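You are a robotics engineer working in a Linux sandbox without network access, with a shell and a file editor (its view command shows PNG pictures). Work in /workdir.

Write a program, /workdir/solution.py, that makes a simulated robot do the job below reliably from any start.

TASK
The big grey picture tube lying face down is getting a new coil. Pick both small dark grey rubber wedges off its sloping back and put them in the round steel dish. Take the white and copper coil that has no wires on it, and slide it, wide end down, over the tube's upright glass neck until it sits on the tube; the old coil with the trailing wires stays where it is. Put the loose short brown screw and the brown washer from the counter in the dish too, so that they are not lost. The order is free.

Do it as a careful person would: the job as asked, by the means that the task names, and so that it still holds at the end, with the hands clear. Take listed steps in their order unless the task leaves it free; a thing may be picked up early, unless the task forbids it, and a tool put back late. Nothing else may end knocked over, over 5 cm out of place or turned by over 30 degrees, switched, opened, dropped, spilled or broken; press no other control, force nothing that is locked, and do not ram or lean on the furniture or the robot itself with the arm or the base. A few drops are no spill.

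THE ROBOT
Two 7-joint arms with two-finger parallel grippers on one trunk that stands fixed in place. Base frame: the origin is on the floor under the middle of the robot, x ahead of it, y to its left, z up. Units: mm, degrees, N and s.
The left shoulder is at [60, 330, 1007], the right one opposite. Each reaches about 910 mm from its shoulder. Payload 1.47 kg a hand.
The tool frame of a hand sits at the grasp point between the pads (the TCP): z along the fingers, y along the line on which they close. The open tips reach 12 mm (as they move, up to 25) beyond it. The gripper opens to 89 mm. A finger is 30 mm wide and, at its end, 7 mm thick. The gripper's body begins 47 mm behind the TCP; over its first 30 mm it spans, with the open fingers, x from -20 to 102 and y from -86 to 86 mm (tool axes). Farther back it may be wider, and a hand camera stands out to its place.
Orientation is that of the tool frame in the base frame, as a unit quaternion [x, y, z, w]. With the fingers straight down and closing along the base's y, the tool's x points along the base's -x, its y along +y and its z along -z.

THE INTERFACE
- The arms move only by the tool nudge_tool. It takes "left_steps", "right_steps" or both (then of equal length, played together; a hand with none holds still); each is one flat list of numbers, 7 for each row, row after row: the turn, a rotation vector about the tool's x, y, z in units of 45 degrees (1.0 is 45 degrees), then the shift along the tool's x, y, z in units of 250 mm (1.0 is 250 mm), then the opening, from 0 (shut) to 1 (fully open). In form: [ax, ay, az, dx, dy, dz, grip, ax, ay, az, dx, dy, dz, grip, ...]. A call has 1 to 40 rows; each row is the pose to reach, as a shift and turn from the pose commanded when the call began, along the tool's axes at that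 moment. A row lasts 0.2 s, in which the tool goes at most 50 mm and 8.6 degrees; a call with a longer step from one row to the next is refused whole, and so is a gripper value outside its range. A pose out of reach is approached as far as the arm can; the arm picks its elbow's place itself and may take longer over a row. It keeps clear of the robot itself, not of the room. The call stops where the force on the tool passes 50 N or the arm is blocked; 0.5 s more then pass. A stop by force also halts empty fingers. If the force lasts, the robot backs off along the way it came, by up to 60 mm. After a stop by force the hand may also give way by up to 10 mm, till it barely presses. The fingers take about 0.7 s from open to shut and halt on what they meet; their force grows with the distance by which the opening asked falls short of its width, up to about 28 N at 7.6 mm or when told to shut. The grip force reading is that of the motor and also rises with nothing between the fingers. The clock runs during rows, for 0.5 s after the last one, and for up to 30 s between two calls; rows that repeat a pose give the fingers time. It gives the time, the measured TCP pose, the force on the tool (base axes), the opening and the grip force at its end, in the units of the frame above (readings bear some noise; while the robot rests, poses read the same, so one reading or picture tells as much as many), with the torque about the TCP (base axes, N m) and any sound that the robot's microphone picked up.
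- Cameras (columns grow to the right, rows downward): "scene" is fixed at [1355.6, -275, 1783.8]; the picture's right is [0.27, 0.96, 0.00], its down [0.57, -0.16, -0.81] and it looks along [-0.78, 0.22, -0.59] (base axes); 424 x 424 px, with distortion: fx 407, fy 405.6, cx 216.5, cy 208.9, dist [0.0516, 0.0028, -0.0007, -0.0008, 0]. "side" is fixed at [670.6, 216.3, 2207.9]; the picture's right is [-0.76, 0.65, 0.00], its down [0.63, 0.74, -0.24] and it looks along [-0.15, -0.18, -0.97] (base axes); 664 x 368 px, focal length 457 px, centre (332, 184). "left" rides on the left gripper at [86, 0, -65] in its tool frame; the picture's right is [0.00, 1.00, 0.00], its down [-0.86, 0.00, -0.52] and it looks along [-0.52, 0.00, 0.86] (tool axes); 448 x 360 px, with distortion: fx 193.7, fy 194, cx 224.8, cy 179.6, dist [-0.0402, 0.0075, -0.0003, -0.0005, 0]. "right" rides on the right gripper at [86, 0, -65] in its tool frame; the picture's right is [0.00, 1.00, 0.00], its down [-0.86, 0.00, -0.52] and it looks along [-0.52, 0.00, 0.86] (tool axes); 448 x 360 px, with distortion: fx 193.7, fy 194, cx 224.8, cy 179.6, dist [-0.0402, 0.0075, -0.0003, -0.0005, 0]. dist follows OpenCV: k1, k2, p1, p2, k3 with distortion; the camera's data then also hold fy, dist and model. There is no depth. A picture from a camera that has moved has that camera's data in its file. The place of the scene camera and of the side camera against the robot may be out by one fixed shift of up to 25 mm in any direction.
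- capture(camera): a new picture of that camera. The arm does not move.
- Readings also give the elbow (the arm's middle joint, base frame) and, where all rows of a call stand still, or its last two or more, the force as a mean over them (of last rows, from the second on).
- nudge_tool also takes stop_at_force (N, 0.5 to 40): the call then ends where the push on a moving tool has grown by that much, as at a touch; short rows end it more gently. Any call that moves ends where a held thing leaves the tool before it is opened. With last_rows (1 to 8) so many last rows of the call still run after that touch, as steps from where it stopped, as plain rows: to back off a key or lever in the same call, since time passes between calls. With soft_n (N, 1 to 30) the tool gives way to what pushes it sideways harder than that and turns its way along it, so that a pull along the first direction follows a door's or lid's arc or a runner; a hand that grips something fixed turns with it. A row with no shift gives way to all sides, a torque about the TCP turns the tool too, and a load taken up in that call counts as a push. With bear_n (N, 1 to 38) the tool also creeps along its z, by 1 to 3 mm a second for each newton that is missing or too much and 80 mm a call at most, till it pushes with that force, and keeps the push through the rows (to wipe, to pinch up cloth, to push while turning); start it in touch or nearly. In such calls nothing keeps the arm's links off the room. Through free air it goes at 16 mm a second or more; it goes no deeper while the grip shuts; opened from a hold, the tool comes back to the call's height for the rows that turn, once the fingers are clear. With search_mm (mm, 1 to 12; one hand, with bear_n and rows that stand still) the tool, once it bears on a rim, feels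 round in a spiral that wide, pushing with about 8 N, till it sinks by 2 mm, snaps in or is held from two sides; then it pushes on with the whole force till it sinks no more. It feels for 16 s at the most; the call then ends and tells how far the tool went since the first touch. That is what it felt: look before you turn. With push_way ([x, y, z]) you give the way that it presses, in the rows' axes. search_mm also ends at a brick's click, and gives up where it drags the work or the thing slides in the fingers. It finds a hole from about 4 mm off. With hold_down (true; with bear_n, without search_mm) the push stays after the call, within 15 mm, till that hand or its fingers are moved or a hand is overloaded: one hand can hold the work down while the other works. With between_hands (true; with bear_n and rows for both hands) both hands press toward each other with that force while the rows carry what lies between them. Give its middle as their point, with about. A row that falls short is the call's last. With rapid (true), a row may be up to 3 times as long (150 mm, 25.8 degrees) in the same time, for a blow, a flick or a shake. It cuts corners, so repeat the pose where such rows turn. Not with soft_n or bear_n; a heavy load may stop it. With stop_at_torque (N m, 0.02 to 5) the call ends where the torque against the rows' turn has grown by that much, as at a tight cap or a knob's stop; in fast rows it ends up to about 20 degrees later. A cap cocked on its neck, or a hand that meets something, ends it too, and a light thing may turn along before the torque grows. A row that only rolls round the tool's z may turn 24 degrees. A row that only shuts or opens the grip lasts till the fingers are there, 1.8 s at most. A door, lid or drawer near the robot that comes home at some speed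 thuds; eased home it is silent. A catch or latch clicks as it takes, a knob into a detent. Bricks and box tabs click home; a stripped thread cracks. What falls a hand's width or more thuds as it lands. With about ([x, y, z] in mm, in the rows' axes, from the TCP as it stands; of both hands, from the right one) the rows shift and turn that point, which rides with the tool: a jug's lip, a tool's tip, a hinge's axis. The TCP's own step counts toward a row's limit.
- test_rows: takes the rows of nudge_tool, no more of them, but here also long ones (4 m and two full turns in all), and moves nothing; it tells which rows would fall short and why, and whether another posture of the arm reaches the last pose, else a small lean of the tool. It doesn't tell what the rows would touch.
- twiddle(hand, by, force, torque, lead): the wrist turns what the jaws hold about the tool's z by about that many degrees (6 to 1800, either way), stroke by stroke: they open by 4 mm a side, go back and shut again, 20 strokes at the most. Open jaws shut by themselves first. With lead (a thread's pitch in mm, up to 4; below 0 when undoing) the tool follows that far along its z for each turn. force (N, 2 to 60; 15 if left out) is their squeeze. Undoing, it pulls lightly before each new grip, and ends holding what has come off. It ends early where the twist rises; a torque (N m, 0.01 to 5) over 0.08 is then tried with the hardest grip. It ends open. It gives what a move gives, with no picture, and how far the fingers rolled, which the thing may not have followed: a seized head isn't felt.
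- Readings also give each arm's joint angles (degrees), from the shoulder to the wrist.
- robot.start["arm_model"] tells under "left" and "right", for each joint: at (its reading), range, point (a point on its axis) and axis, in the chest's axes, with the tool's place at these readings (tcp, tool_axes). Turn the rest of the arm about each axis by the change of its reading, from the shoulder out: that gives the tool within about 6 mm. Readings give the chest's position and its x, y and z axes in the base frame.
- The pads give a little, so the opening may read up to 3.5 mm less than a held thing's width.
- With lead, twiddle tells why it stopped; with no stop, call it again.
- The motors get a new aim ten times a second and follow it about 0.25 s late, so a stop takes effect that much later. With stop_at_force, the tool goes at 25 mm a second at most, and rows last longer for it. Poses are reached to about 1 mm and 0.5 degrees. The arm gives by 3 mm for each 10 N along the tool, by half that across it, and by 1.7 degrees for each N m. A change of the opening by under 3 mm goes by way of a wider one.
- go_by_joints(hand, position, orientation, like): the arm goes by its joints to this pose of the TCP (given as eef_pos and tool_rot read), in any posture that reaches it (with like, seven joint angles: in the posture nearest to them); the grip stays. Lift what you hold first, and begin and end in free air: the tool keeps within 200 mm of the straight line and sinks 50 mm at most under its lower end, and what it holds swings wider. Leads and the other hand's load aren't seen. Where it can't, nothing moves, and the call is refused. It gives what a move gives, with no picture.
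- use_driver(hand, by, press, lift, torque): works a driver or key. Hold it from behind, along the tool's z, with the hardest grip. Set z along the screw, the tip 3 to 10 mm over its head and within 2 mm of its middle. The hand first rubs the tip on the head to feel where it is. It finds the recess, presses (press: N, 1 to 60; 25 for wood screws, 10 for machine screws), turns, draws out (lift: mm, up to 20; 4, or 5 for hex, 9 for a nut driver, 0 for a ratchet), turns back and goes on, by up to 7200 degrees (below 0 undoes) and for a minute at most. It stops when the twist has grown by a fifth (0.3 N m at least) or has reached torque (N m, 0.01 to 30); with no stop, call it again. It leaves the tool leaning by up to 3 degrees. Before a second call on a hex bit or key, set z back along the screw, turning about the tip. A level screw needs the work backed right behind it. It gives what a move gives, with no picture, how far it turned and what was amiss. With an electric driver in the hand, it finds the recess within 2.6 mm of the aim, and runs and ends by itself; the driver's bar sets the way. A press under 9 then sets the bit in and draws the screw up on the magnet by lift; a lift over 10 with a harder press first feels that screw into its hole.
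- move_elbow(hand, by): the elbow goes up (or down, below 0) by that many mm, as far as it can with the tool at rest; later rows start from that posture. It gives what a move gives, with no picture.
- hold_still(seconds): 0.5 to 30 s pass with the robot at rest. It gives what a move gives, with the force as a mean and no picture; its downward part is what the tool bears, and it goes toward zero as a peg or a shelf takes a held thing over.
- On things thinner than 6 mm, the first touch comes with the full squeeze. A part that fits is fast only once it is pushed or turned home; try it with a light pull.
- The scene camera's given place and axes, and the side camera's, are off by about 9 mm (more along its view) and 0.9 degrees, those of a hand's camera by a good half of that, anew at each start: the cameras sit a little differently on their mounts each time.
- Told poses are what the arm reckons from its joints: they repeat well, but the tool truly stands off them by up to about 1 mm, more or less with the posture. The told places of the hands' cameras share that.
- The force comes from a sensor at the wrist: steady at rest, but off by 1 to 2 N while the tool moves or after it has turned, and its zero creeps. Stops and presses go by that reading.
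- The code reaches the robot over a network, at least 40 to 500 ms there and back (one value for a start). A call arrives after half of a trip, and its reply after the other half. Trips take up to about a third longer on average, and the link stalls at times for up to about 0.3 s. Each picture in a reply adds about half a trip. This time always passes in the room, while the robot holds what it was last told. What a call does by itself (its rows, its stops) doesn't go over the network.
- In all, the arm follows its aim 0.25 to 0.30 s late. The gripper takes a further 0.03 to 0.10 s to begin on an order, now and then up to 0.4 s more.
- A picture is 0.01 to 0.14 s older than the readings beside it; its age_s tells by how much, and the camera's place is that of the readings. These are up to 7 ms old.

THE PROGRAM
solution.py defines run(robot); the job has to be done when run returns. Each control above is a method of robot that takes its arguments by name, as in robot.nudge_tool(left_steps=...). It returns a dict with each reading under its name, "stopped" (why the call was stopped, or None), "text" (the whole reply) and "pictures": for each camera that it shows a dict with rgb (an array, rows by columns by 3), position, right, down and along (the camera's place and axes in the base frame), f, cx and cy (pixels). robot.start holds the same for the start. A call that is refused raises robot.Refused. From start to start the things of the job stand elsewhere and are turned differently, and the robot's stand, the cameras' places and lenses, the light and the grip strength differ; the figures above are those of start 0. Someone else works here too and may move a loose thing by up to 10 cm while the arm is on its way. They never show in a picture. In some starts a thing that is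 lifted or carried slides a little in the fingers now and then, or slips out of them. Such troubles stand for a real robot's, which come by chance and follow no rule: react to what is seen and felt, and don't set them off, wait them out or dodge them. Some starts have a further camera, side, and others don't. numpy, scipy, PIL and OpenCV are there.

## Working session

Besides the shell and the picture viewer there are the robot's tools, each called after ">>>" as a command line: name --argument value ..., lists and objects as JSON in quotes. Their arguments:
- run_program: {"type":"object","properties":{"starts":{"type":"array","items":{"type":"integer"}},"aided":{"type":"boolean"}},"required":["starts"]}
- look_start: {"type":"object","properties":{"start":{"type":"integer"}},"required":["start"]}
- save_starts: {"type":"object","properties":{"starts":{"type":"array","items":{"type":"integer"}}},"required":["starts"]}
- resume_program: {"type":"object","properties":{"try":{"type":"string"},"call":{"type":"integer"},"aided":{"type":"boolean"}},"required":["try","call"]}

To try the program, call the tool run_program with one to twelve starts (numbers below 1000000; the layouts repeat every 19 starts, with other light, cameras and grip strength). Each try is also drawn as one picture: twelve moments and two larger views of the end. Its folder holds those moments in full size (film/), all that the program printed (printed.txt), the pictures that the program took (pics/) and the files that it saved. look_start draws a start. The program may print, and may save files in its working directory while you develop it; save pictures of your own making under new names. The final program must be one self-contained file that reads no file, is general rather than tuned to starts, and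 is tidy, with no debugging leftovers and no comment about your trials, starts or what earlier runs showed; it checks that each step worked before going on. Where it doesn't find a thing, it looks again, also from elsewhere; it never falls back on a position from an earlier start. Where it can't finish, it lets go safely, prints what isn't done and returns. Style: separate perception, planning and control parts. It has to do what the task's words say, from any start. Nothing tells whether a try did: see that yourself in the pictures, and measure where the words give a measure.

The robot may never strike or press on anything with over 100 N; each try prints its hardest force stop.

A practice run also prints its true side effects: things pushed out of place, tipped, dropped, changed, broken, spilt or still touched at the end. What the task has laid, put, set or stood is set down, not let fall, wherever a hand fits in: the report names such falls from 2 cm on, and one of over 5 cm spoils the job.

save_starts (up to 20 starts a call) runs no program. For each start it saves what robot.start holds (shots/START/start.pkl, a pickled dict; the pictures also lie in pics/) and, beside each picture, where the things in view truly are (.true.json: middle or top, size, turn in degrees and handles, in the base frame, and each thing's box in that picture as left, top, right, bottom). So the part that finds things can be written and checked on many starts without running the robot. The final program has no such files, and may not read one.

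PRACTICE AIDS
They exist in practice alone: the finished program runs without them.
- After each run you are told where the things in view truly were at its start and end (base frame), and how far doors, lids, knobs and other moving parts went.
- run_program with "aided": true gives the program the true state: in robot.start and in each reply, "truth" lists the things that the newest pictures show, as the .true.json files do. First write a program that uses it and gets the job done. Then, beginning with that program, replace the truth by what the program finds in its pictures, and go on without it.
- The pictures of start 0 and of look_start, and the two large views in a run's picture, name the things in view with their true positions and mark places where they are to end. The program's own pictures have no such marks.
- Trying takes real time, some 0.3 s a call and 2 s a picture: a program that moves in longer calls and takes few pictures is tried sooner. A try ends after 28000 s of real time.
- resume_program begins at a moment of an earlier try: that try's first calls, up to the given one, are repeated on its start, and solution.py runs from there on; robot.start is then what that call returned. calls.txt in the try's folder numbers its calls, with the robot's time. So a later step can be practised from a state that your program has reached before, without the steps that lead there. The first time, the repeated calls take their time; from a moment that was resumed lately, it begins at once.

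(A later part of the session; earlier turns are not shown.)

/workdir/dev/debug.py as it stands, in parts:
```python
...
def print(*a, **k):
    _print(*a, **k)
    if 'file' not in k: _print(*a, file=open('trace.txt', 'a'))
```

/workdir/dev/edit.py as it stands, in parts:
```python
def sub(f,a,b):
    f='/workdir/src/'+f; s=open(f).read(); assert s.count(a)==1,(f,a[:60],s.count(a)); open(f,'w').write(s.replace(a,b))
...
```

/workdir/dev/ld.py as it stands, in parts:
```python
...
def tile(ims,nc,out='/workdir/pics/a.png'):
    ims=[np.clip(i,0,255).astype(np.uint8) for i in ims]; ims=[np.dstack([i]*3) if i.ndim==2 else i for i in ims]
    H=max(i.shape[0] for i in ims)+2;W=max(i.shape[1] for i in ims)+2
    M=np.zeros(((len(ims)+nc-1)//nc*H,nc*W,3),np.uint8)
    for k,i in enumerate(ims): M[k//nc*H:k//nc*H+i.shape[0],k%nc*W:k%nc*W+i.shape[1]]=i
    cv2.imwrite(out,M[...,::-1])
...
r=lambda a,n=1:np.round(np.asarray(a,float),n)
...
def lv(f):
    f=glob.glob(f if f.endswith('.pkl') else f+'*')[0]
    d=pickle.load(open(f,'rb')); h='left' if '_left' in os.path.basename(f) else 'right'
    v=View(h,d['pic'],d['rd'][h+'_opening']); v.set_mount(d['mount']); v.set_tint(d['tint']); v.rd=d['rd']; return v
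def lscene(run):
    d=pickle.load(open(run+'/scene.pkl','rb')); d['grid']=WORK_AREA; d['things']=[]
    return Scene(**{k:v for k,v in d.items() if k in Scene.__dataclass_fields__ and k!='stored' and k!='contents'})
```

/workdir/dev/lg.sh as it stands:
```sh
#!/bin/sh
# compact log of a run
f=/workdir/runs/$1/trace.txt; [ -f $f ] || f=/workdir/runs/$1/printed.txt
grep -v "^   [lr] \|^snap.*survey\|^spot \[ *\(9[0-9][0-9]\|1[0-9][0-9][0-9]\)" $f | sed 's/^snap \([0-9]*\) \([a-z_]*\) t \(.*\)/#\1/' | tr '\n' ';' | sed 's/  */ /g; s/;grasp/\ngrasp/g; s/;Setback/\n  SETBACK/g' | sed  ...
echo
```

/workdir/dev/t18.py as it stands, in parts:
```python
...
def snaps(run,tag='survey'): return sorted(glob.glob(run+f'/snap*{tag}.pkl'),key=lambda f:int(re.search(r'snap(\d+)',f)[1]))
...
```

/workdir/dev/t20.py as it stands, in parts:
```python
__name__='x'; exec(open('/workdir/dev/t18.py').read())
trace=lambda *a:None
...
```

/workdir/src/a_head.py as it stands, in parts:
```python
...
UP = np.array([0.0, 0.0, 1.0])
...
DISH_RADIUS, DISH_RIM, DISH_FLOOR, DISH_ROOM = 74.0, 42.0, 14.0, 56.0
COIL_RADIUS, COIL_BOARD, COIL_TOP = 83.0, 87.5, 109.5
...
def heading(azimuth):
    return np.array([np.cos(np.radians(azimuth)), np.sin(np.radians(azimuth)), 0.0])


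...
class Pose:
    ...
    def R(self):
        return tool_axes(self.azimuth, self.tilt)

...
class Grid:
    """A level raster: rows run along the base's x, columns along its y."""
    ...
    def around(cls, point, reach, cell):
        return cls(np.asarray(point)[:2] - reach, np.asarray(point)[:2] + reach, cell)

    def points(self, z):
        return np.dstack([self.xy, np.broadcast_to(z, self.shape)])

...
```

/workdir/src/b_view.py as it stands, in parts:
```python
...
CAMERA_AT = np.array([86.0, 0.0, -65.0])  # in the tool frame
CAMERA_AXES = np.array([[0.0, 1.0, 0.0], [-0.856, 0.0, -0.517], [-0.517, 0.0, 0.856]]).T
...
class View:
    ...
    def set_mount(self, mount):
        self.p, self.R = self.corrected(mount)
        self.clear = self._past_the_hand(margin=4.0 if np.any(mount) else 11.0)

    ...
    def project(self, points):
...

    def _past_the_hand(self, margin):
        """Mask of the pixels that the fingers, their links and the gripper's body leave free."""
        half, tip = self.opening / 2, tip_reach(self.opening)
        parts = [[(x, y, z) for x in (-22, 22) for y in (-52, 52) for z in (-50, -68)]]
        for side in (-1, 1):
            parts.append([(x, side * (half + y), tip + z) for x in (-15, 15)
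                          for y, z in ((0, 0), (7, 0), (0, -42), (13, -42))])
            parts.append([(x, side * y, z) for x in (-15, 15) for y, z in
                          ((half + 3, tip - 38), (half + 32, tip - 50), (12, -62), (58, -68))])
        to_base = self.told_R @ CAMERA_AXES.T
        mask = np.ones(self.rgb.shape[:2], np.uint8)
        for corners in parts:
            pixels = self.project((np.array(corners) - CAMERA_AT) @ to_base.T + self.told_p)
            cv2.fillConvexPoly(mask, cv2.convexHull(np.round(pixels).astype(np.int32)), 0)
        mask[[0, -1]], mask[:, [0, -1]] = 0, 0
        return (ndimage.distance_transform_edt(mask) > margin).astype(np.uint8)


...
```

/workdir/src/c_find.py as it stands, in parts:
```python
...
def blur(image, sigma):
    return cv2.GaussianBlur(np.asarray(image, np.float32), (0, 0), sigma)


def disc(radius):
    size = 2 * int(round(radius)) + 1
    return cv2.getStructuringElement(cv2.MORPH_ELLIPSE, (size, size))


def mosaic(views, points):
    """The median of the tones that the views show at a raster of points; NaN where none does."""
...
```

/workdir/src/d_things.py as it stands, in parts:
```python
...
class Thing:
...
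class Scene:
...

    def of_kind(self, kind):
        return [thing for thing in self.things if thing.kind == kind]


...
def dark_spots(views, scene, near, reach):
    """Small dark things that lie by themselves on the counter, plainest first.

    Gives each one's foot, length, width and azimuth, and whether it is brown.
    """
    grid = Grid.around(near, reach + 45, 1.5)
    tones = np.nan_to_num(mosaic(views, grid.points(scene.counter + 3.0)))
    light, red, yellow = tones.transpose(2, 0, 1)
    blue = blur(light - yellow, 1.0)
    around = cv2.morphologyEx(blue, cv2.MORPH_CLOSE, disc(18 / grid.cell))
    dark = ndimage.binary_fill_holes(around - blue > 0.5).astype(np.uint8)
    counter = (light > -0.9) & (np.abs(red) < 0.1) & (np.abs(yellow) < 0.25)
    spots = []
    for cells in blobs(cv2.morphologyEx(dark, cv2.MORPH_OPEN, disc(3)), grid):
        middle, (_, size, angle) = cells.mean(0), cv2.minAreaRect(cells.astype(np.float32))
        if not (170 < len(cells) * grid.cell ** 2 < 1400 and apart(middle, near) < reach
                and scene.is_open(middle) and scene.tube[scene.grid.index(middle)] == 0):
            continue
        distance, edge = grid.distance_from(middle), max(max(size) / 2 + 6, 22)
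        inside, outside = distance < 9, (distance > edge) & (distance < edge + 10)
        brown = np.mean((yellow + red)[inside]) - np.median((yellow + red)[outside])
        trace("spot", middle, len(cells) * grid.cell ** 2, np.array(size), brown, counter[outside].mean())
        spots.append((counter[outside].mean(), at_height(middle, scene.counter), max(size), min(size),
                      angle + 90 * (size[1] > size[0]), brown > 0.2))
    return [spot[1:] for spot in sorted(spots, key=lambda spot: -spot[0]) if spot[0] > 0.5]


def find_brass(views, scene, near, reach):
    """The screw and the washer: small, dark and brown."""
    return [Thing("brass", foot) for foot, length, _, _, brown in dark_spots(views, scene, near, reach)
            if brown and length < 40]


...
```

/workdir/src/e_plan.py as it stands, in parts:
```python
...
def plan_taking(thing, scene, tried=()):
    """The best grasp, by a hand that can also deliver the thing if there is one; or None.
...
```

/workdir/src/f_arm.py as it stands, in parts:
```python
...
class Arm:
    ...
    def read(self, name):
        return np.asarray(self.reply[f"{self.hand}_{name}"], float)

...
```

View /workdir/runs/026_start32/film.png

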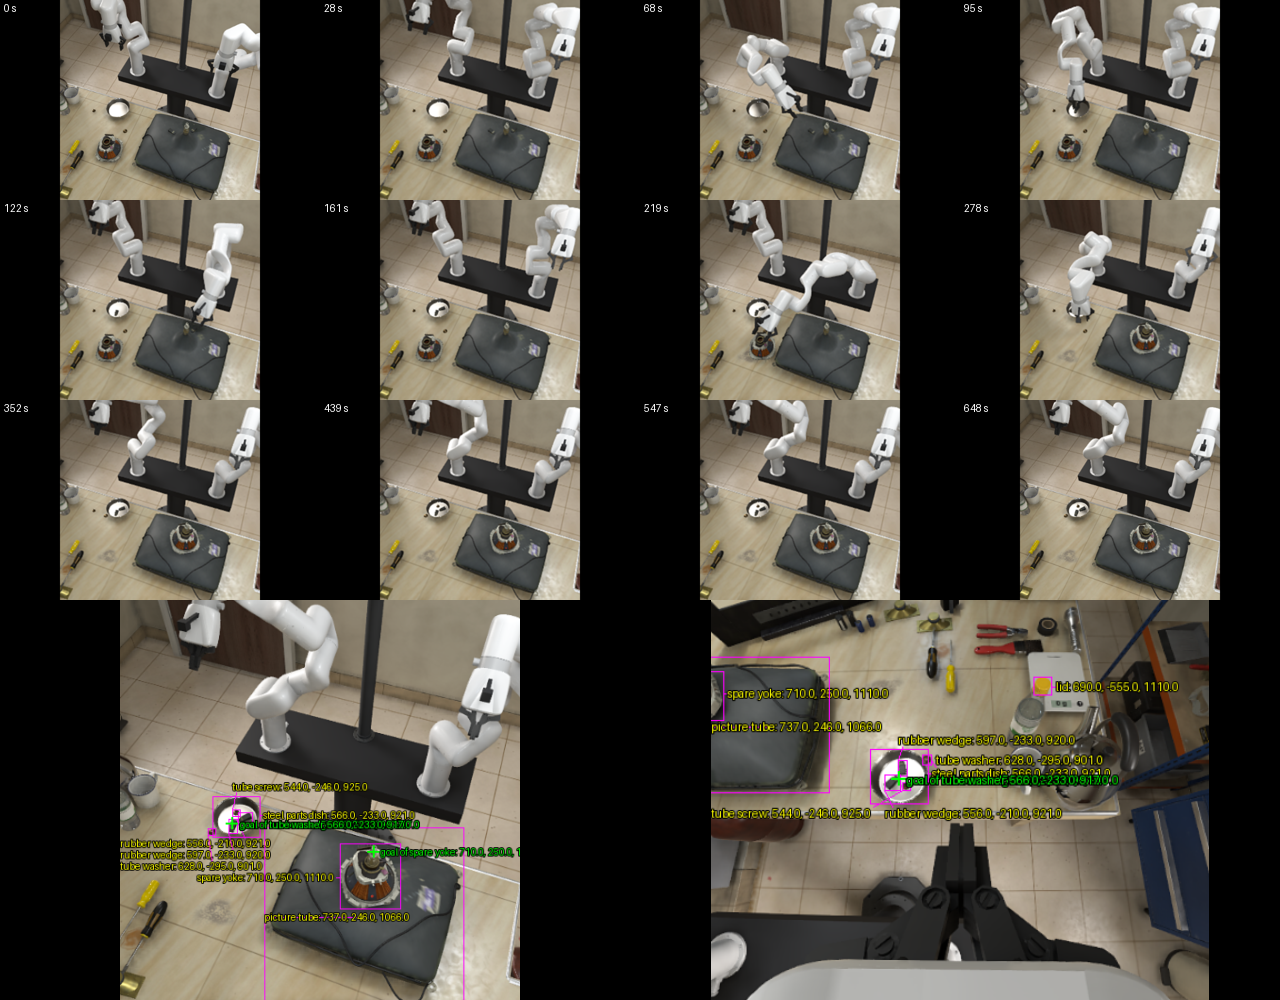

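```bash
cd /workdir && cat runs/02[3-6]*/trace.txt | grep "^spot" | sed 's/[][]/ /g' | awk '$7>0.12 && $8>0.5 {printf "%s %s area %s len %s %s brown %s surround %s\n",$2,$3,$4,$5,$6,$7,$8}' | sort -k10 -n | awk '{print}' | head -60; for s in 31 34; do sh dev/lg.sh 026_start$s 700 | grep -n -A1 -B1 SETBACK; done
```

```text
1001.7 -353. area 857.25 len 45.4 23.8 brown 0.17 surround 0.76
1021.5 -454.4 area 587.25 len 40.5 19.5 brown 1.12 surround 0.52
1025.8 -497.1 area 522.0 len 48. 12. brown 1.21 surround 0.59
1026. -475.7 area 765.0 len 61.9 13.4 brown 0.83 surround 0.52
1026.3 -492.9 area 456.75 len 40.5 12. brown 1.24 surround 0.52
1027.3 -473.3 area 702.0 len 54.3 16.8 brown 0.97 surround 0.66
1027.3 -528.4 area 324.0 len 10.3 33.2 brown 0.81 surround 0.56
1027.5 -478.2 area 801.0 len 60. 18. brown 0.98 surround 0.57
1027.9 -470.5 area 594.0 len 48.4 14.3 brown 0.9 surround 0.71
1028. -494.7 area 420.75 len 42. 12. brown 1.21 surround 0.54
1028.9 -427.5 area 756.0 len 61.8 12.8 brown 0.8 surround 0.53
1028.9 -473.9 area 753.75 len 54.5 15.5 brown 0.93 surround 0.62
1030.1 -475. area 1001.25 len 61.7 18.6 brown 1.08 surround 0.59
1061.2 -255.2 area 445.5 len 32.9 17.1 brown 0.22 surround 0.73
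1061.2 -305.8 area 279.0 len 25.1 12.9 brown 0.27 surround 0.65
1061.3 -255.6 area 418.5 len 31.8 16.6 brown 0.21 surround 0.73
1064.2 -495.3 area 1332.0 len 99.1 18. brown 0.81 surround 0.82
1065.6 -500.7 area 1397.25 len 109.8 19.4 brown 0.78 surround 0.92
1065.7 -496.1 area 1237.5 len 99.7 17.6 brown 0.82 surround 0.81
1067.8 -446.7 area 1280.25 len 98.1 18.5 brown 0.79 surround 0.81
1068. -294.8 area 461.25 len 21.6 25.8 brown 0.14 surround 0.58
1069.1 -497.6 area 1320.75 len 99.1 18.5 brown 0.79 surround 0.8
1095.6 -342.3 area 742.5 len 22.8 43.6 brown 0.36 surround 0.6
1097.7 -253.6 area 288.0 len 11.1 30.9 brown 0.21 surround 0.73
1099. -256.8 area 560.25 len 16.3 43.5 brown 0.24 surround 0.67
1099.7 -252.2 area 553.5 len 20. 36.9 brown 0.24 surround 0.75
1100.3 -253.3 area 585.0 len 20. 38.9 brown 0.25 surround 0.75
1105.6 219.5 area 895.5 len 14.2 68. brown 0.15 surround 0.55
1107.8 219.6 area 918.0 len 14.2 68.5 brown 0.14 surround 0.54
1110. -251. area 472.5 len 31.8 20.3 brown 0.25 surround 0.76
1110.5 -250.6 area 184.5 len 18.9 10.6 brown 0.26 surround 0.68
1110.6 -250.9 area 562.5 len 35.6 22. brown 0.3 surround 0.73
1110.9 -251. area 238.5 len 23.7 11.4 brown 0.25 surround 0.67
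1111.1 -250.8 area 465.75 len 33.7 18.2 brown 0.25 surround 0.75
1111.2 -211.4 area 828.0 len 60.6 25.7 brown 0.36 surround 0.79
1111.8 -256.7 area 328.5 len 27. 15. brown 0.21 surround 0.77
1111.9 -251.1 area 432.0 len 31.8 17.6 brown 0.25 surround 0.74
1112.1 -252.1 area 229.5 len 22.3 11.9 brown 0.26 surround 0.67
1113.7 -14.7 area 1323.0 len 31.9 63.6 brown 0.13 surround 0.77
1117.3 -137.1 area 283.5 len 15. 24. brown 0.33 surround 0.63
1118.9 -290.7 area 202.5 len 11.4 19.5 brown 0.22 surround 0.75
1120.8 -149.3 area 366.75 len 14.8 34.6 brown 0.21 surround 0.63
1135.4 -376.7 area 990.0 len 60.7 25. brown 0.37 surround 0.84
1136.3 -289.4 area 281.25 len 15.9 20.2 brown 0.3 surround 0.65
1136.3 -289.7 area 405.0 len 21.2 23.3 brown 0.34 surround 0.68
1136.3 -345.3 area 186.75 len 12. 16.5 brown 0.27 surround 0.83
1136.4 -290.3 area 402.75 len 24. 19.5 brown 0.33 surround 0.56
1136.5 -377.8 area 1102.5 len 59.1 27.6 brown 0.38 surround 0.85
1138.7 -338.1 area 405.0 len 20.9 23.1 brown 0.27 surround 0.61
1139.5 -346.3 area 477.0 len 20.2 27.6 brown 0.22 surround 0.68
1140.6 -339.2 area 294.75 len 18. 18. brown 0.28 surround 0.64
1142.5 -324.1 area 1129.5 len 62.4 27.7 brown 0.39 surround 0.84
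1143.2 -174.3 area 942.75 len 21.9 74.1 brown 0.42 surround 0.85
1143.2 -341. area 310.5 len 20.8 18.8 brown 0.28 surround 0.61
1144.2 -338.2 area 567.0 len 33.5 24.1 brown 0.31 surround 0.57
1146.6 -309.6 area 474.75 len 14.8 44.3 brown 0.17 surround 0.7
1146.9 -299. area 204.75 len 11. 20.9 brown 0.22 surround 0.75
1147. -320.2 area 922.5 len 57.5 26.2 brown 0.28 surround 0.77
1147.4 -299.1 area 256.5 len 13.4 23.4 brown 0.23 surround 0.73
1148.1 -329.9 area 1100.25 len 37. 61.7 brown 0.37 surround 0.81
7-grasp brass right [ 719.2 -310.8 922.5] 1.67 6 0.5;#33;spot [ 715.9 -310.4] 373.5 [19.5 21. ] 0.52 1.0;#34;spot [ 715.2 -309.7] 443.25 [19.5 25.5] 0.53 1.0;touch True -1.88;held 0.0
8:  SETBACK: the fingers did not close on the screw or washer.;fitted [ -0.9 0.1 -67. ] 0.53;dish [ 631.7 -118.9] 0.64;spot [ 648.3 -305. ] 290.25 [18. 18.] 0.34 1.0;spot [ 771.4 -653.2] 265.5 [27. 10.5] 0.2 1.0;survey [('brass', [648.0, -305.0, 898.0])] {'wedge': [1188.0, 1225.0], 'brass': [595.0]}
9-grasp brass right [ 648.3 -305. 921.1] 2.43 0 0.0;#43;spot [ 647.5 -304.4] 371.25 [19.5 21. ] 0.53 1.0;#44;spot [ 646.4 -303.8] 481.5 [21. 27.] 0.53 1.0;touch True -2.11;held 20.3;store [ 631.7 -144.9 936.6] 47.94 0.0 0.4;#45;dish [ 631.9 -122.3] 0.78;touch True -2.09;#46;dish [ 631.3 -120.9] 0.82;count wedge 2310 -103 0;count brass 946 351 1;Done: the coil sits on the tube; the wedges, the screw and the washer are in the dish.;
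5-grasp brass right [ 500. -476.8 928.2] -48.49 30 5.7;#24;spot [ 498.7 -480.3] 533.25 [24.1 25.5] 0.49 1.0;#25;spot [ 413.9 -412.3] 787.5 [49.8 20.8] -0.19 1.0;spot [ 498.9 -481.6] 531.0 [22.5 25.5] 0.5 1.0;touch True 1.12;held 25.7;store [ 488.1 -112.7 943.2] -3.15 30.0 0.71
6:  SETBACK: the screw or washer slipped out of the fingers.;fitted [ -0. 0. -70.] 0.54;dish [ 511. -124.7] 0.65;spot [ 491.4 -431.4] 540.0 [25.5 22.5] 0.43 1.0;spot [ 544.1 -339.8] 319.5 [19.5 18. ] 0.46 1.0;survey [('brass', [491.0, -431.0, 901.0]), ('brass', [544.0, -340.0, 901.0])] {'wedge': [1104.0, 1155.0], 'brass': []}
7-grasp brass right [ 491.4 -431.4 923.8] -28.22 0 0.01;#34;spot [ 491. -434.9] 542.25 [24. 25.5] 0.49 1.0;spot [ 543.3 -341.3] 393.75 [22.5 19.5] 0.65 1.0;#35;spot [ 492.1 -435.4] 585.0 [24. 27.] 0.51 1.0;spot [ 543.8 -341.8] 483.75 [28.5 19.5] 0.55 1.0;touch True 0.38;held 26.1;store [ 488.5 -111.7 938.9] -3.0 0.0 0.65
8:  SETBACK: the screw or washer slipped out of the fingers.;fitted [ -0.7 0.1 -68.5] 0.57;dish [ 510.9 -124.2] 0.6;spot [ 490.6 -236.7] 351.0 [18.8 20.8] 0.21 1.0;spot [ 544. -339.7] 324.0 [19.5 18. ] 0.45 1.0;survey [('brass', [491.0, -237.0, 901.0]), ('brass', [544.0, -340.0, 901.0])] {'wedge': [1104.0, 1155.0], 'brass': []}
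9-grasp brass right [ 490.6 -236.7 923.8] 42.22 0 0.03;#44;spot [ 492.4 -234.8] 522.0 [24. 25.5] 0.44 1.0;spot [ 545.8 -339.7] 346.5 [17.5 24. ] 0.48 1.0;#45;spot [ 493.4 -233.7] 474.75 [21.8 26.1] 0.47 0.99;spot [ 545.9 -339.1] 425.25 [17.9 28.5] 0.45 0.98;touch True 0.78;held 0.0
10:  SETBACK: the fingers did not close on the screw or washer.;fitted [ -0.4 0. -70. ] 0.54;dish [ 510.7 -124.5] 0.65;spot [ 575.4 -265.1] 513.0 [24.4 24.4] 0.4 1.0;spot [ 544.3 -339.3] 317.25 [18. 19.1] 0.45 1.0;survey [('brass', [575.0, -265.0, 901.0]), ('brass', [544.0, -339.0, 901.0])] {'wedge': [1104.0, 1155.0], 'brass': []}
11-grasp brass right [ 575.4 -265.1 923.8] 7.18 0 0.0;#54;spot [ 577.2 -267.1] 526.5 [24.4 24.4] 0.46 1.0;spot [ 545.1 -339.1] 355.5 [18. 21.] 0.55 1.0;#55;spot [ 578.5 -266.6] 555.75 [24. 27.] 0.5 1.0;touch True 0.68;held 26.1;store [ 488.2 -111.5 938.9] -2.97 0.0 0.65;#56;dish [ 511.4 -125.9] 0.72;touch True -9.78;touch True -9.28;#57;dish [ 510.8 -127.2] 0.74;count wedge 2321 62 0;count brass 573 573 1
```

```bash
cd /workdir && cat runs/02[3-6]*/trace.txt | grep "^spot" | sed 's/[][]/ /g' | awk '$7>0.12 && $8>0.4 && $2<950 && $5<40 && $6<40 {printf "%s %s area %s len %s %s brown %s surround %s\n",$2,$3,$4,$5,$6,$7,$8}' | sort -k9,9n | head -30
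```

```text
771.4 -653.2 area 265.5 len 27. 10.5 brown 0.2 surround 1.0
490.6 -236.7 area 351.0 len 18.8 20.8 brown 0.21 surround 1.0
773.1 -650.4 area 234.0 len 22.5 10.5 brown 0.22 surround 1.0
773.1 -651.5 area 312.75 len 12.3 27.3 brown 0.22 surround 1.0
773.5 -651.7 area 283.5 len 22.5 13.5 brown 0.22 surround 1.0
774. -653.6 area 276.75 len 24. 13.5 brown 0.23 surround 1.0
580.9 -355.5 area 474.75 len 22.5 22.5 brown 0.32 surround 1.0
661.3 -356. area 483.75 len 24. 21. brown 0.32 surround 1.0
716.7 -310.9 area 306.0 len 18. 18. brown 0.32 surround 1.0
612.6 -179.8 area 382.5 len 19.5 21. brown 0.33 surround 1.0
648.3 -305. area 290.25 len 18. 18. brown 0.34 surround 1.0
655.4 -226.8 area 299.25 len 18. 18. brown 0.35 surround 1.0
559.8 -169.6 area 472.5 len 23.3 23.3 brown 0.36 surround 1.0
592. -313.2 area 495.0 len 25.5 21. brown 0.37 surround 1.0
613.1 -178.6 area 450.0 len 22.5 22.5 brown 0.37 surround 1.0
776. -121.8 area 497.25 len 24. 24. brown 0.37 surround 1.0
623.9 -384.2 area 292.5 len 17. 19.1 brown 0.38 surround 1.0
690.4 -127.7 area 486.0 len 24. 22.5 brown 0.39 surround 1.0
494. -474.3 area 492.75 len 24. 22.5 brown 0.4 surround 1.0
542.4 -355.8 area 297.0 len 18. 18. brown 0.4 surround 1.0
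575.4 -265.1 area 513.0 len 24.4 24.4 brown 0.4 surround 1.0
600. -410. area 488.25 len 24. 22.5 brown 0.4 surround 1.0
600.4 -409.8 area 510.75 len 24. 22.5 brown 0.4 surround 1.0
614.9 -351.6 area 297.0 len 18. 18. brown 0.4 surround 1.0
600.9 -409.8 area 515.25 len 24. 24. brown 0.41 surround 1.0
602.9 -410.1 area 501.75 len 23.3 24.4 brown 0.41 surround 1.0
623.9 -384.6 area 294.75 len 18. 18. brown 0.41 surround 1.0
776.4 -122.1 area 528.75 len 24.4 24.4 brown 0.41 surround 1.0
541.8 -477.4 area 328.5 len 27.6 15.4 brown 0.42 surround 0.97
542.3 -355.8 area 294.75 len 18. 18. brown 0.42 surround 1.0
```

```bash
cd /workdir && cat dev/edit.py dev/x4.py dev/t18.py
ls runs/026_start32 | tr '\n' ' '
```

```text
def sub(f,a,b):
    f='/workdir/src/'+f; s=open(f).read(); assert s.count(a)==1,(f,a[:60],s.count(a)); open(f,'w').write(s.replace(a,b))
def between(f,a,b,new):
    f='/workdir/src/'+f; s=open(f).read(); assert s.count(a)==1,(f,a,s.count(a)); i=s.index(a); j=s.index(b,i+1) if b else len(s); open(f,'w').write(s[:i]+new+s[j:])


def run(robot):
    hand = "right" if robot.start['right_grasp_force'] > 15 and 10 < robot.start['right_opening'] < 25 else "left"
    arm = Arm(robot, hand); arm.asked_opening = 0.0
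    def show(tag):
        r = arm.reply; p = arm.pose
        print(tag, r['t'], r[hand + '_eef_pos'], round(p.azimuth, 1), round(p.tilt, 1), r[hand + '_force'], r[hand + '_moment'], r[hand + '_opening'], (r['stopped'] or '')[:70], r.get('sound', ''))
    show('start')
    p = arm.pose; a = heading(p.azimuth)
    for k in range(12):
        s = np.cross(a, UP)
        row, kw = [*(s @ p.R * 2.5 / 45), 0, 0, 0, 0], {'about': ((-a * 6 - 30 * UP) @ p.R).tolist()}
        arm.reply = robot.nudge_tool(**{hand + '_steps': [float(x) for x in row] * 2}, **kw)
        show(k)
        if k > 2 and np.linalg.norm(arm.read("moment")) < 0.12: break
    print(arm.feel(arm.pose.shifted(25 * UP), force=25.0)); show('up')
exec(open('/workdir/dev/ld.py').read())
import copy,re
def snaps(run,tag='survey'): return sorted(glob.glob(run+f'/snap*{tag}.pkl'),key=lambda f:int(re.search(r'snap(\d+)',f)[1]))
ALL=[x for x in sorted(glob.glob('/workdir/runs/0[012][0159]_start*')) if len(snaps(x))>=8 and x[-14:-8]!='runs/020']
def on_hand(view):
    v=copy.copy(view); v.p,v.R,v.clear=np.roll(CAMERA_AT,-1),np.roll(CAMERA_AXES,-1,0),np.ones_like(view.clear); return v
if __name__=='__main__':
  ims=[];prof=[]
  for run in ALL:
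    V=[loadview(f) for f in snaps(run)[:8]]
    for h in HANDS:
        own=[on_hand(v) for v in V if v.hand==h]
        g=Grid((-28,-42),(28,2),0.25)
        sc=match_round(own,((3.2,-1,0.5),(4.4,1,0.5)),g,15.0)
        a,sa=peak(sc,g); b,sb=peak(sc*(g.distance_from(a)>12),g)
        if a[0]>b[0]: a,b,sa,sb=b,a,sb,sa
        print(run[-11:],h,r(a,2),r(b,2),r([sa,sb],2),r(np.linalg.norm(a-b),2))
        t=mosaic(own,g.points(15.0))[...,0]
        d=g.distance_from(a); prof.append([t[(d>k)&(d<k+.25)].mean()-t[d<7].mean() for k in np.arange(1,8,.25)])
        im=np.dstack([(t-np.median(t[d<7]))*200+128]*3).clip(0,255).astype(np.uint8).copy()
        for c in (a,b): cv2.circle(im,g.index(c)[::-1],2,(255,0,0),-1)
        ims.append(im.transpose(1,0,2)[::-1])
  print(dict(zip(np.arange(1,8,.25).tolist(),r(np.mean(prof,0),2).tolist())))
  tile(ims,7)
calls.txt film film.png pics printed.txt scene.pkl snap00_left_survey.pkl snap01_left_survey.pkl snap02_left_survey.pkl snap03_left_survey.pkl snap04_right_survey.pkl snap05_right_survey.pkl snap06_right_survey.pkl snap07_right_survey.pkl snap08_right_find_again.pkl snap09_right_find_again.pkl snap10_right_store.pkl snap11_right_store.pkl snap12_left_find_again.pkl snap13_left_find_again.pkl snap14_left_store.pkl snap15_left_store.pkl snap16_right_find_again.pkl snap17_right_find_again.pkl snap18_right_take.pkl snap19_left_find_again.pkl snap20_left_find_again.pkl snap21_left_take.pkl snap22_left_seat.pkl snap23_left_centre_on_neck.pkl snap24_left_centre_on_neck.pkl snap25_left_centre_on_neck.pkl snap26_left_centre_on_neck.pkl snap27_left_seat.pkl snap28_right_find_again.pkl snap29_right_find_again.pkl snap30_right_find_again.pkl snap31_right_find_again.pkl snap32_left_survey.pkl snap33_left_survey.pkl snap34_left_survey.pkl snap35_left_survey.pkl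 snap36_right_survey.pkl snap37_right_survey.pkl snap38_right_survey.pkl snap39_right_survey.pkl snap40_right_find_again.pkl snap41_right_find_again.pkl snap42_right_store.pkl snap43_right_store.pkl snap44_left_survey.pkl snap45_left_survey.pkl snap46_left_survey.pkl snap47_left_survey.pkl snap48_right_survey.pkl snap49_right_survey.pkl snap50_right_survey.pkl snap51_right_survey.pkl snap52_right_look_into_dish.pkl snap53_left_survey.pkl snap54_left_survey.pkl snap55_left_survey.pkl snap56_left_survey.pkl snap57_right_survey.pkl snap58_right_survey.pkl snap59_right_survey.pkl snap60_right_survey.pkl snap61_left_survey.pkl snap62_left_survey.pkl snap63_left_survey.pkl snap64_left_survey.pkl snap65_right_survey.pkl snap66_right_survey.pkl snap67_right_survey.pkl snap68_right_survey.pkl snap69_right_look_into_dish.pkl snap70_left_survey.pkl snap71_left_survey.pkl snap72_left_survey.pkl snap73_left_survey.pkl snap74_right_survey.pkl snap75_right_survey.pkl snap76_right_survey.pkl snap77_right_survey.pkl snap78_left_survey.pkl snap79_left_survey.pkl snap80_left_survey.pkl snap81_left_survey.pkl snap82_right_survey.pkl snap83_right_survey.pkl snap84_right_survey.pkl snap85_right_survey.pkl snap86_right_look_into_dish.pkl snap87_left_survey.pkl snap88_left_survey.pkl snap89_left_survey.pkl snap90_left_survey.pkl snap91_right_survey.pkl snap92_right_survey.pkl snap93_right_survey.pkl snap94_right_survey.pkl solution.py trace.txt 
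```

```bash
cd /workdir && cat > /tmp/e.py <<'E'
exec(open('/workdir/dev/edit.py').read())
sub('b_view.py','''    def _past_the_hand(self, margin):''','''    def past(self, solids):
        """The same picture, less what some convex solids, each given by its corners, cover."""
        view = copy.copy(self)
        view.clear = self.clear.copy()
        for corners in solids:
            pixels = self.project(corners[(corners - self.p) @ self.R[:, 2] > 1.0])
            if len(pixels):
                cv2.fillConvexPoly(view.clear, cv2.convexHull(np.round(pixels).astype(np.int32)), 0)
        return view

    def _past_the_hand(self, margin):''')
sub('b_view.py','''        to_base = self.told_R @ CAMERA_AXES.T
        mask = np.ones(self.rgb.shape[:2], np.uint8)
        for corners in parts:
            pixels = self.project((np.array(corners) - CAMERA_AT) @ to_base.T + self.told_p)
            cv2.fillConvexPoly(mask, cv2.convexHull(np.round(pixels).astype(np.int32)), 0)
        mask[[0, -1]], mask[:, [0, -1]] = 0, 0
        return (ndimage.distance_transform_edt(mask) > margin).astype(np.uint8)
''','''        to_base = self.told_R @ CAMERA_AXES.T
        self.clear = np.pad(np.ones(np.array(self.rgb.shape[:2]) - 2, np.uint8), 1)
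        mask = self.past([(np.array(corners) - CAMERA_AT) @ to_base.T + self.told_p for corners in parts]).clear
        self.clear = (ndimage.distance_transform_edt(mask) > margin).astype(np.uint8)
''')
sub('b_view.py','''        self.clear = self._past_the_hand(margin=4.0 if np.any(mount) else 11.0)''','''        self._mask_hand(margin=4.0 if np.any(mount) else 11.0)''')
sub('b_view.py','''    def _past_the_hand(self, margin):
        """Mask of the pixels that the fingers, their links and the gripper's body leave free."""''','''    def _mask_hand(self, margin):
        """Mark as clear the pixels that the fingers, their links and the gripper's body leave free."""''')
sub('d_things.py','''    def of_kind(self, kind):''','''    def solids(self):
        """The corners of the big things that may hide a small one: the tube, the dish and the coil."""
        ring = np.array([heading(azimuth) for azimuth in range(0, 360, 15)])
        back = self.grid.points(self.counter + self.tube)[(self.tube > 0) & (self.tube < 150)][::7]
        outlines = [(self.dish, ((64, 0), (DISH_RADIUS + 2, DISH_RIM)))]
        outlines += [(coil.foot, ((COIL_RADIUS, 17), (57, 95))) for coil in self.of_kind("coil")]
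        return [back] + [np.vstack([foot + radius * ring + height * UP for radius, height in outline])
                         for foot, outline in outlines]

    def of_kind(self, kind):''')
sub('d_things.py','''    tones = np.nan_to_num(mosaic(views, grid.points(scene.counter + 3.0)))
''','''    solids = scene.solids()
    tones = np.nan_to_num(mosaic([view.past(solids) for view in views], grid.points(scene.counter + 3.0)))
''')
sub('d_things.py','brown > 0.2))','brown > 0.27))')
E
python3 /tmp/e.py && cat > dev/t23.py <<'E'
exec(open('/workdir/dev/t18.py').read().split("if __name__")[0])
import time
def sets(run):
    S=snaps(run); return [S[k:k+8] for k in range(0,len(S),8)]
ims=[]
for run,idx in (('026_start32',(1,2,3)),('026_start34',(1,2,3)),('026_start30',(1,2))):
    run='/workdir/runs/'+run; sc=lscene(run)
    for k in idx:
        V=[lv(f) for f in sets(run)[k]]
        print(run[-11:],k); t=time.time()
        import io,contextlib
        b=io.StringIO()
        with contextlib.redirect_stdout(b): F=find_brass(V,sc,(650,-100),580)
        print([l for l in b.getvalue().split('\n') if l and float(l.replace('[',' ').split()[1])<900], round(time.time()-t,1)); print([r(f.foot) for f in F])
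        g=Grid.around(sc.dish,220,1.5); so=sc.solids()
        m=np.nan_to_num(mosaic([v.past(so) for v in V],g.points(sc.counter+3)))
        ims.append(np.dstack([200*np.exp(m[...,0]+m[...,1]/2),200*np.exp(m[...,0]-m[...,1]/2),200*np.exp(m[...,0]-m[...,2])])[::-1,::-1])
tile(ims,4)
E
python3 dev/t23.py
```

```text
026_start32 1
['spot [ 627.9 -294.2] 524.25 [23.3 25.5] 0.33 1.0', 'spot [ 623.9 -384.6] 294.75 [18. 18.] 0.41 1.0', 'spot [ 774.  -653.6] 276.75 [24.  13.5] 0.23 1.0'] 1.2
[array([ 627.9, -294.2,  897.9]), array([ 623.9, -384.6,  897.9]), array([1148.5, -341.4,  897.9])]
026_start32 2
['spot [ 627.9 -294.9] 470.25 [22.3 23.3] 0.33 1.0'] 0.9
[array([ 627.9, -294.9,  897.9])]
026_start32 3
['spot [ 627.2 -294. ] 549.0 [24.4 25.5] 0.33 1.0', 'spot [ 773.5 -651.7] 283.5 [22.5 13.5] 0.22 1.0'] 1.1
[array([ 627.2, -294. ,  897.9]), array([1209.7, -215.8,  897.9]), array([1144.2, -338.2,  897.9])]
026_start34 1
['spot [ 491.4 -431.4] 540.0 [25.5 22.5] 0.43 1.0', 'spot [ 544.1 -339.8] 319.5 [19.5 18. ] 0.46 1.0'] 1.0
[array([ 491.4, -431.4,  900.6]), array([ 544.1, -339.8,  900.6]), array([1154.1, -219.4,  900.6]), array([ 974.6, -503. ,  900.6])]
026_start34 2
['spot [ 490.3 -236.5] 479.25 [22.5 24. ] 0.37 1.0', 'spot [ 544.  -339.7] 324.0 [19.5 18. ] 0.45 1.0'] 0.9
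[array([ 490.3, -236.5,  900.6]), array([ 544. , -339.7,  900.6]), array([1153.1, -220.6,  900.6])]
026_start34 3
['spot [ 575.4 -265.1] 513.0 [24.4 24.4] 0.4 1.0', 'spot [ 544.3 -339.3] 317.25 [18.  19.1] 0.45 1.0'] 1.2
[array([ 575.4, -265.1,  900.6]), array([ 544.3, -339.3,  900.6]), array([1153.9, -219.3,  900.6])]
026_start30 1
['spot [ 613.2 -179.1] 425.25 [21.  22.5] 0.36 1.0', 'spot [ 542.4 -356.2] 308.25 [17.4 20.1] 0.47 1.0'] 0.9
[array([ 613.2, -179.1,  899. ]), array([ 542.4, -356.2,  899. ]), array([1136.4, -290.3,  899. ])]
026_start30 2
['spot [ 559.7 -170.5] 436.5 [21.2 23.3] 0.36 1.0', 'spot [ 542.4 -355.8] 297.0 [18. 18.] 0.4 1.0'] 1.1
[array([ 559.7, -170.5,  899. ]), array([ 542.4, -355.8,  899. ]), array([1136.3, -289.7,  899. ])]
```

View /workdir/pics/a.png

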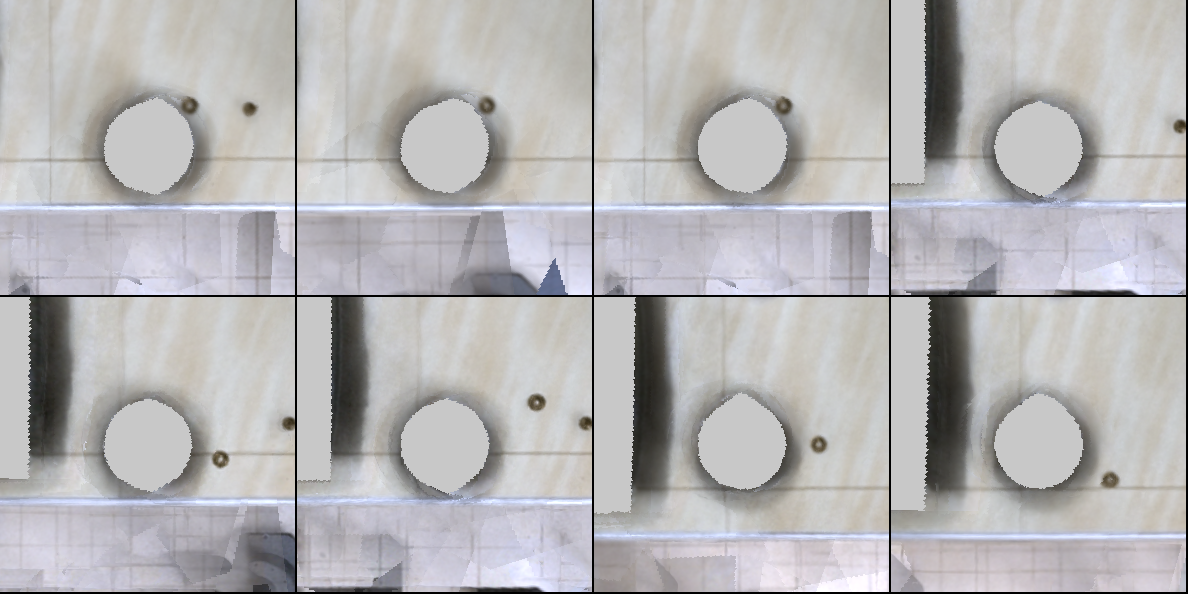

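```bash
cd /workdir && cat > /tmp/e.py <<'E'
exec(open('/workdir/dev/edit.py').read())
sub('d_things.py','''    tones = np.nan_to_num(mosaic([view.past(solids) for view in views], grid.points(scene.counter + 3.0)))
    light, red, yellow = tones.transpose(2, 0, 1)
    blue = blur(light - yellow, 1.0)
    around = cv2.morphologyEx(blue, cv2.MORPH_CLOSE, disc(18 / grid.cell))
    dark = ndimage.binary_fill_holes(around - blue > 0.5).astype(np.uint8)
''','''    tones = mosaic([view.past(solids) for view in views], grid.points(scene.counter + 3.0))
    hidden = np.isnan(tones[..., 0])
    light, red, yellow = np.nan_to_num(tones).transpose(2, 0, 1)
    blue = blur(light - yellow - 0.5 * hidden, 1.0)
    around = cv2.morphologyEx(blue, cv2.MORPH_CLOSE, disc(18 / grid.cell))
    dark = ndimage.binary_fill_holes((around - blue > 0.5) & ~hidden).astype(np.uint8)
''')
E
python3 /tmp/e.py && python3 dev/t23.py && cat > dev/t24.py <<'E'
exec(open('/workdir/dev/t18.py').read().split("if __name__")[0])
import time
sc=lscene('/workdir/runs/026_start32')
for R in (77,82,88,95):
    row=[]
    for a in range(0,360,30):
        t=Thing('brass',sc.dish+R*heading(a)); sc.things=[t]
        g=plan_taking(t,sc)
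        row.append('--' if g is None else f"{g.hand[0]}{g.contact.azimuth:.0f}/{g.contact.tilt:.0f}:{g.cost:.1f}")
    print(R,row)
E
time python3 dev/t24.py
```

```text
026_start32 1
['spot [ 628.5 -295. ] 416.25 [21.5 21.5] 0.33 1.0', 'spot [ 623.9 -384.6] 294.75 [18. 18.] 0.41 1.0', 'spot [ 774.  -653.6] 276.75 [24.  13.5] 0.23 1.0'] 1.2
[array([ 628.5, -295. ,  897.9]), array([ 623.9, -384.6,  897.9]), array([1148.5, -341.4,  897.9])]
026_start32 2
['spot [ 628.8 -295.4] 380.25 [20.2 21.2] 0.33 1.0'] 0.8
[array([ 628.8, -295.4,  897.9])]
026_start32 3
['spot [ 627.5 -294.7] 441.0 [21.2 23.3] 0.34 1.0', 'spot [ 773.5 -651.7] 283.5 [22.5 13.5] 0.22 1.0'] 1.1
[array([ 627.5, -294.7,  897.9]), array([1209.7, -215.8,  897.9]), array([1144.2, -338.2,  897.9])]
026_start34 1
['spot [ 491.4 -431.4] 540.0 [25.5 22.5] 0.43 1.0', 'spot [ 544.1 -339.8] 319.5 [19.5 18. ] 0.46 1.0'] 0.9
[array([ 491.4, -431.4,  900.6]), array([ 544.1, -339.8,  900.6]), array([1154.1, -219.4,  900.6]), array([ 974.6, -503. ,  900.6])]
026_start34 2
['spot [ 490.3 -236.5] 479.25 [22.5 24. ] 0.37 1.0', 'spot [ 544.  -339.7] 324.0 [19.5 18. ] 0.45 1.0'] 1.0
[array([ 490.3, -236.5,  900.6]), array([ 544. , -339.7,  900.6]), array([1153.1, -220.6,  900.6])]
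026_start34 3
['spot [ 575.4 -265.1] 513.0 [24.4 24.4] 0.4 1.0', 'spot [ 544.3 -339.3] 317.25 [18.  19.1] 0.45 1.0'] 1.0
[array([ 575.4, -265.1,  900.6]), array([ 544.3, -339.3,  900.6]), array([1153.9, -219.3,  900.6])]
026_start30 1
['spot [ 613.2 -179.1] 425.25 [21.  22.5] 0.36 1.0', 'spot [ 542.4 -356.2] 308.25 [17.4 20.1] 0.47 1.0'] 1.0
[array([ 613.2, -179.1,  899. ]), array([ 542.4, -356.2,  899. ]), array([1136.4, -290.3,  899. ])]
026_start30 2
['spot [ 559.7 -170.5] 436.5 [21.2 23.3] 0.36 1.0', 'spot [ 542.4 -355.8] 297.0 [18. 18.] 0.4 1.0'] 0.9
[array([ 559.7, -170.5,  899. ]), array([ 542.4, -355.8,  899. ]), array([1136.3, -289.7,  899. ])]
77 ['--', '--', '--', '--', '--', '--', '--', '--', '--', '--', '--', '--']
82 ['--', '--', '--', '--', '--', '--', '--', '--', '--', '--', '--', '--']
88 ['r-6/0:1.8', 'r29/12:1.3', 'r63/0:1.8', 'r95/6:2.5', '--', 'r153/12:1.9', 'r-2/0:1.8', '--', 'r63/0:1.9', 'r-89/0:1.6', 'r-58/0:1.9', 'r-25/0:1.8']
95 ['r-6/0:0.0', 'r29/0:0.0', 'r63/0:0.1', 'r96/0:0.2', 'r-54/0:0.2', 'r-26/0:0.1', 'r-2/0:0.0', 'r22/0:0.3', 'r62/0:0.1', 'r-90/0:0.3', 'r-58/0:0.1', 'r-25/0:0.0']
real	0m8.128s
user	0m7.872s
sys	0m0.457s
```

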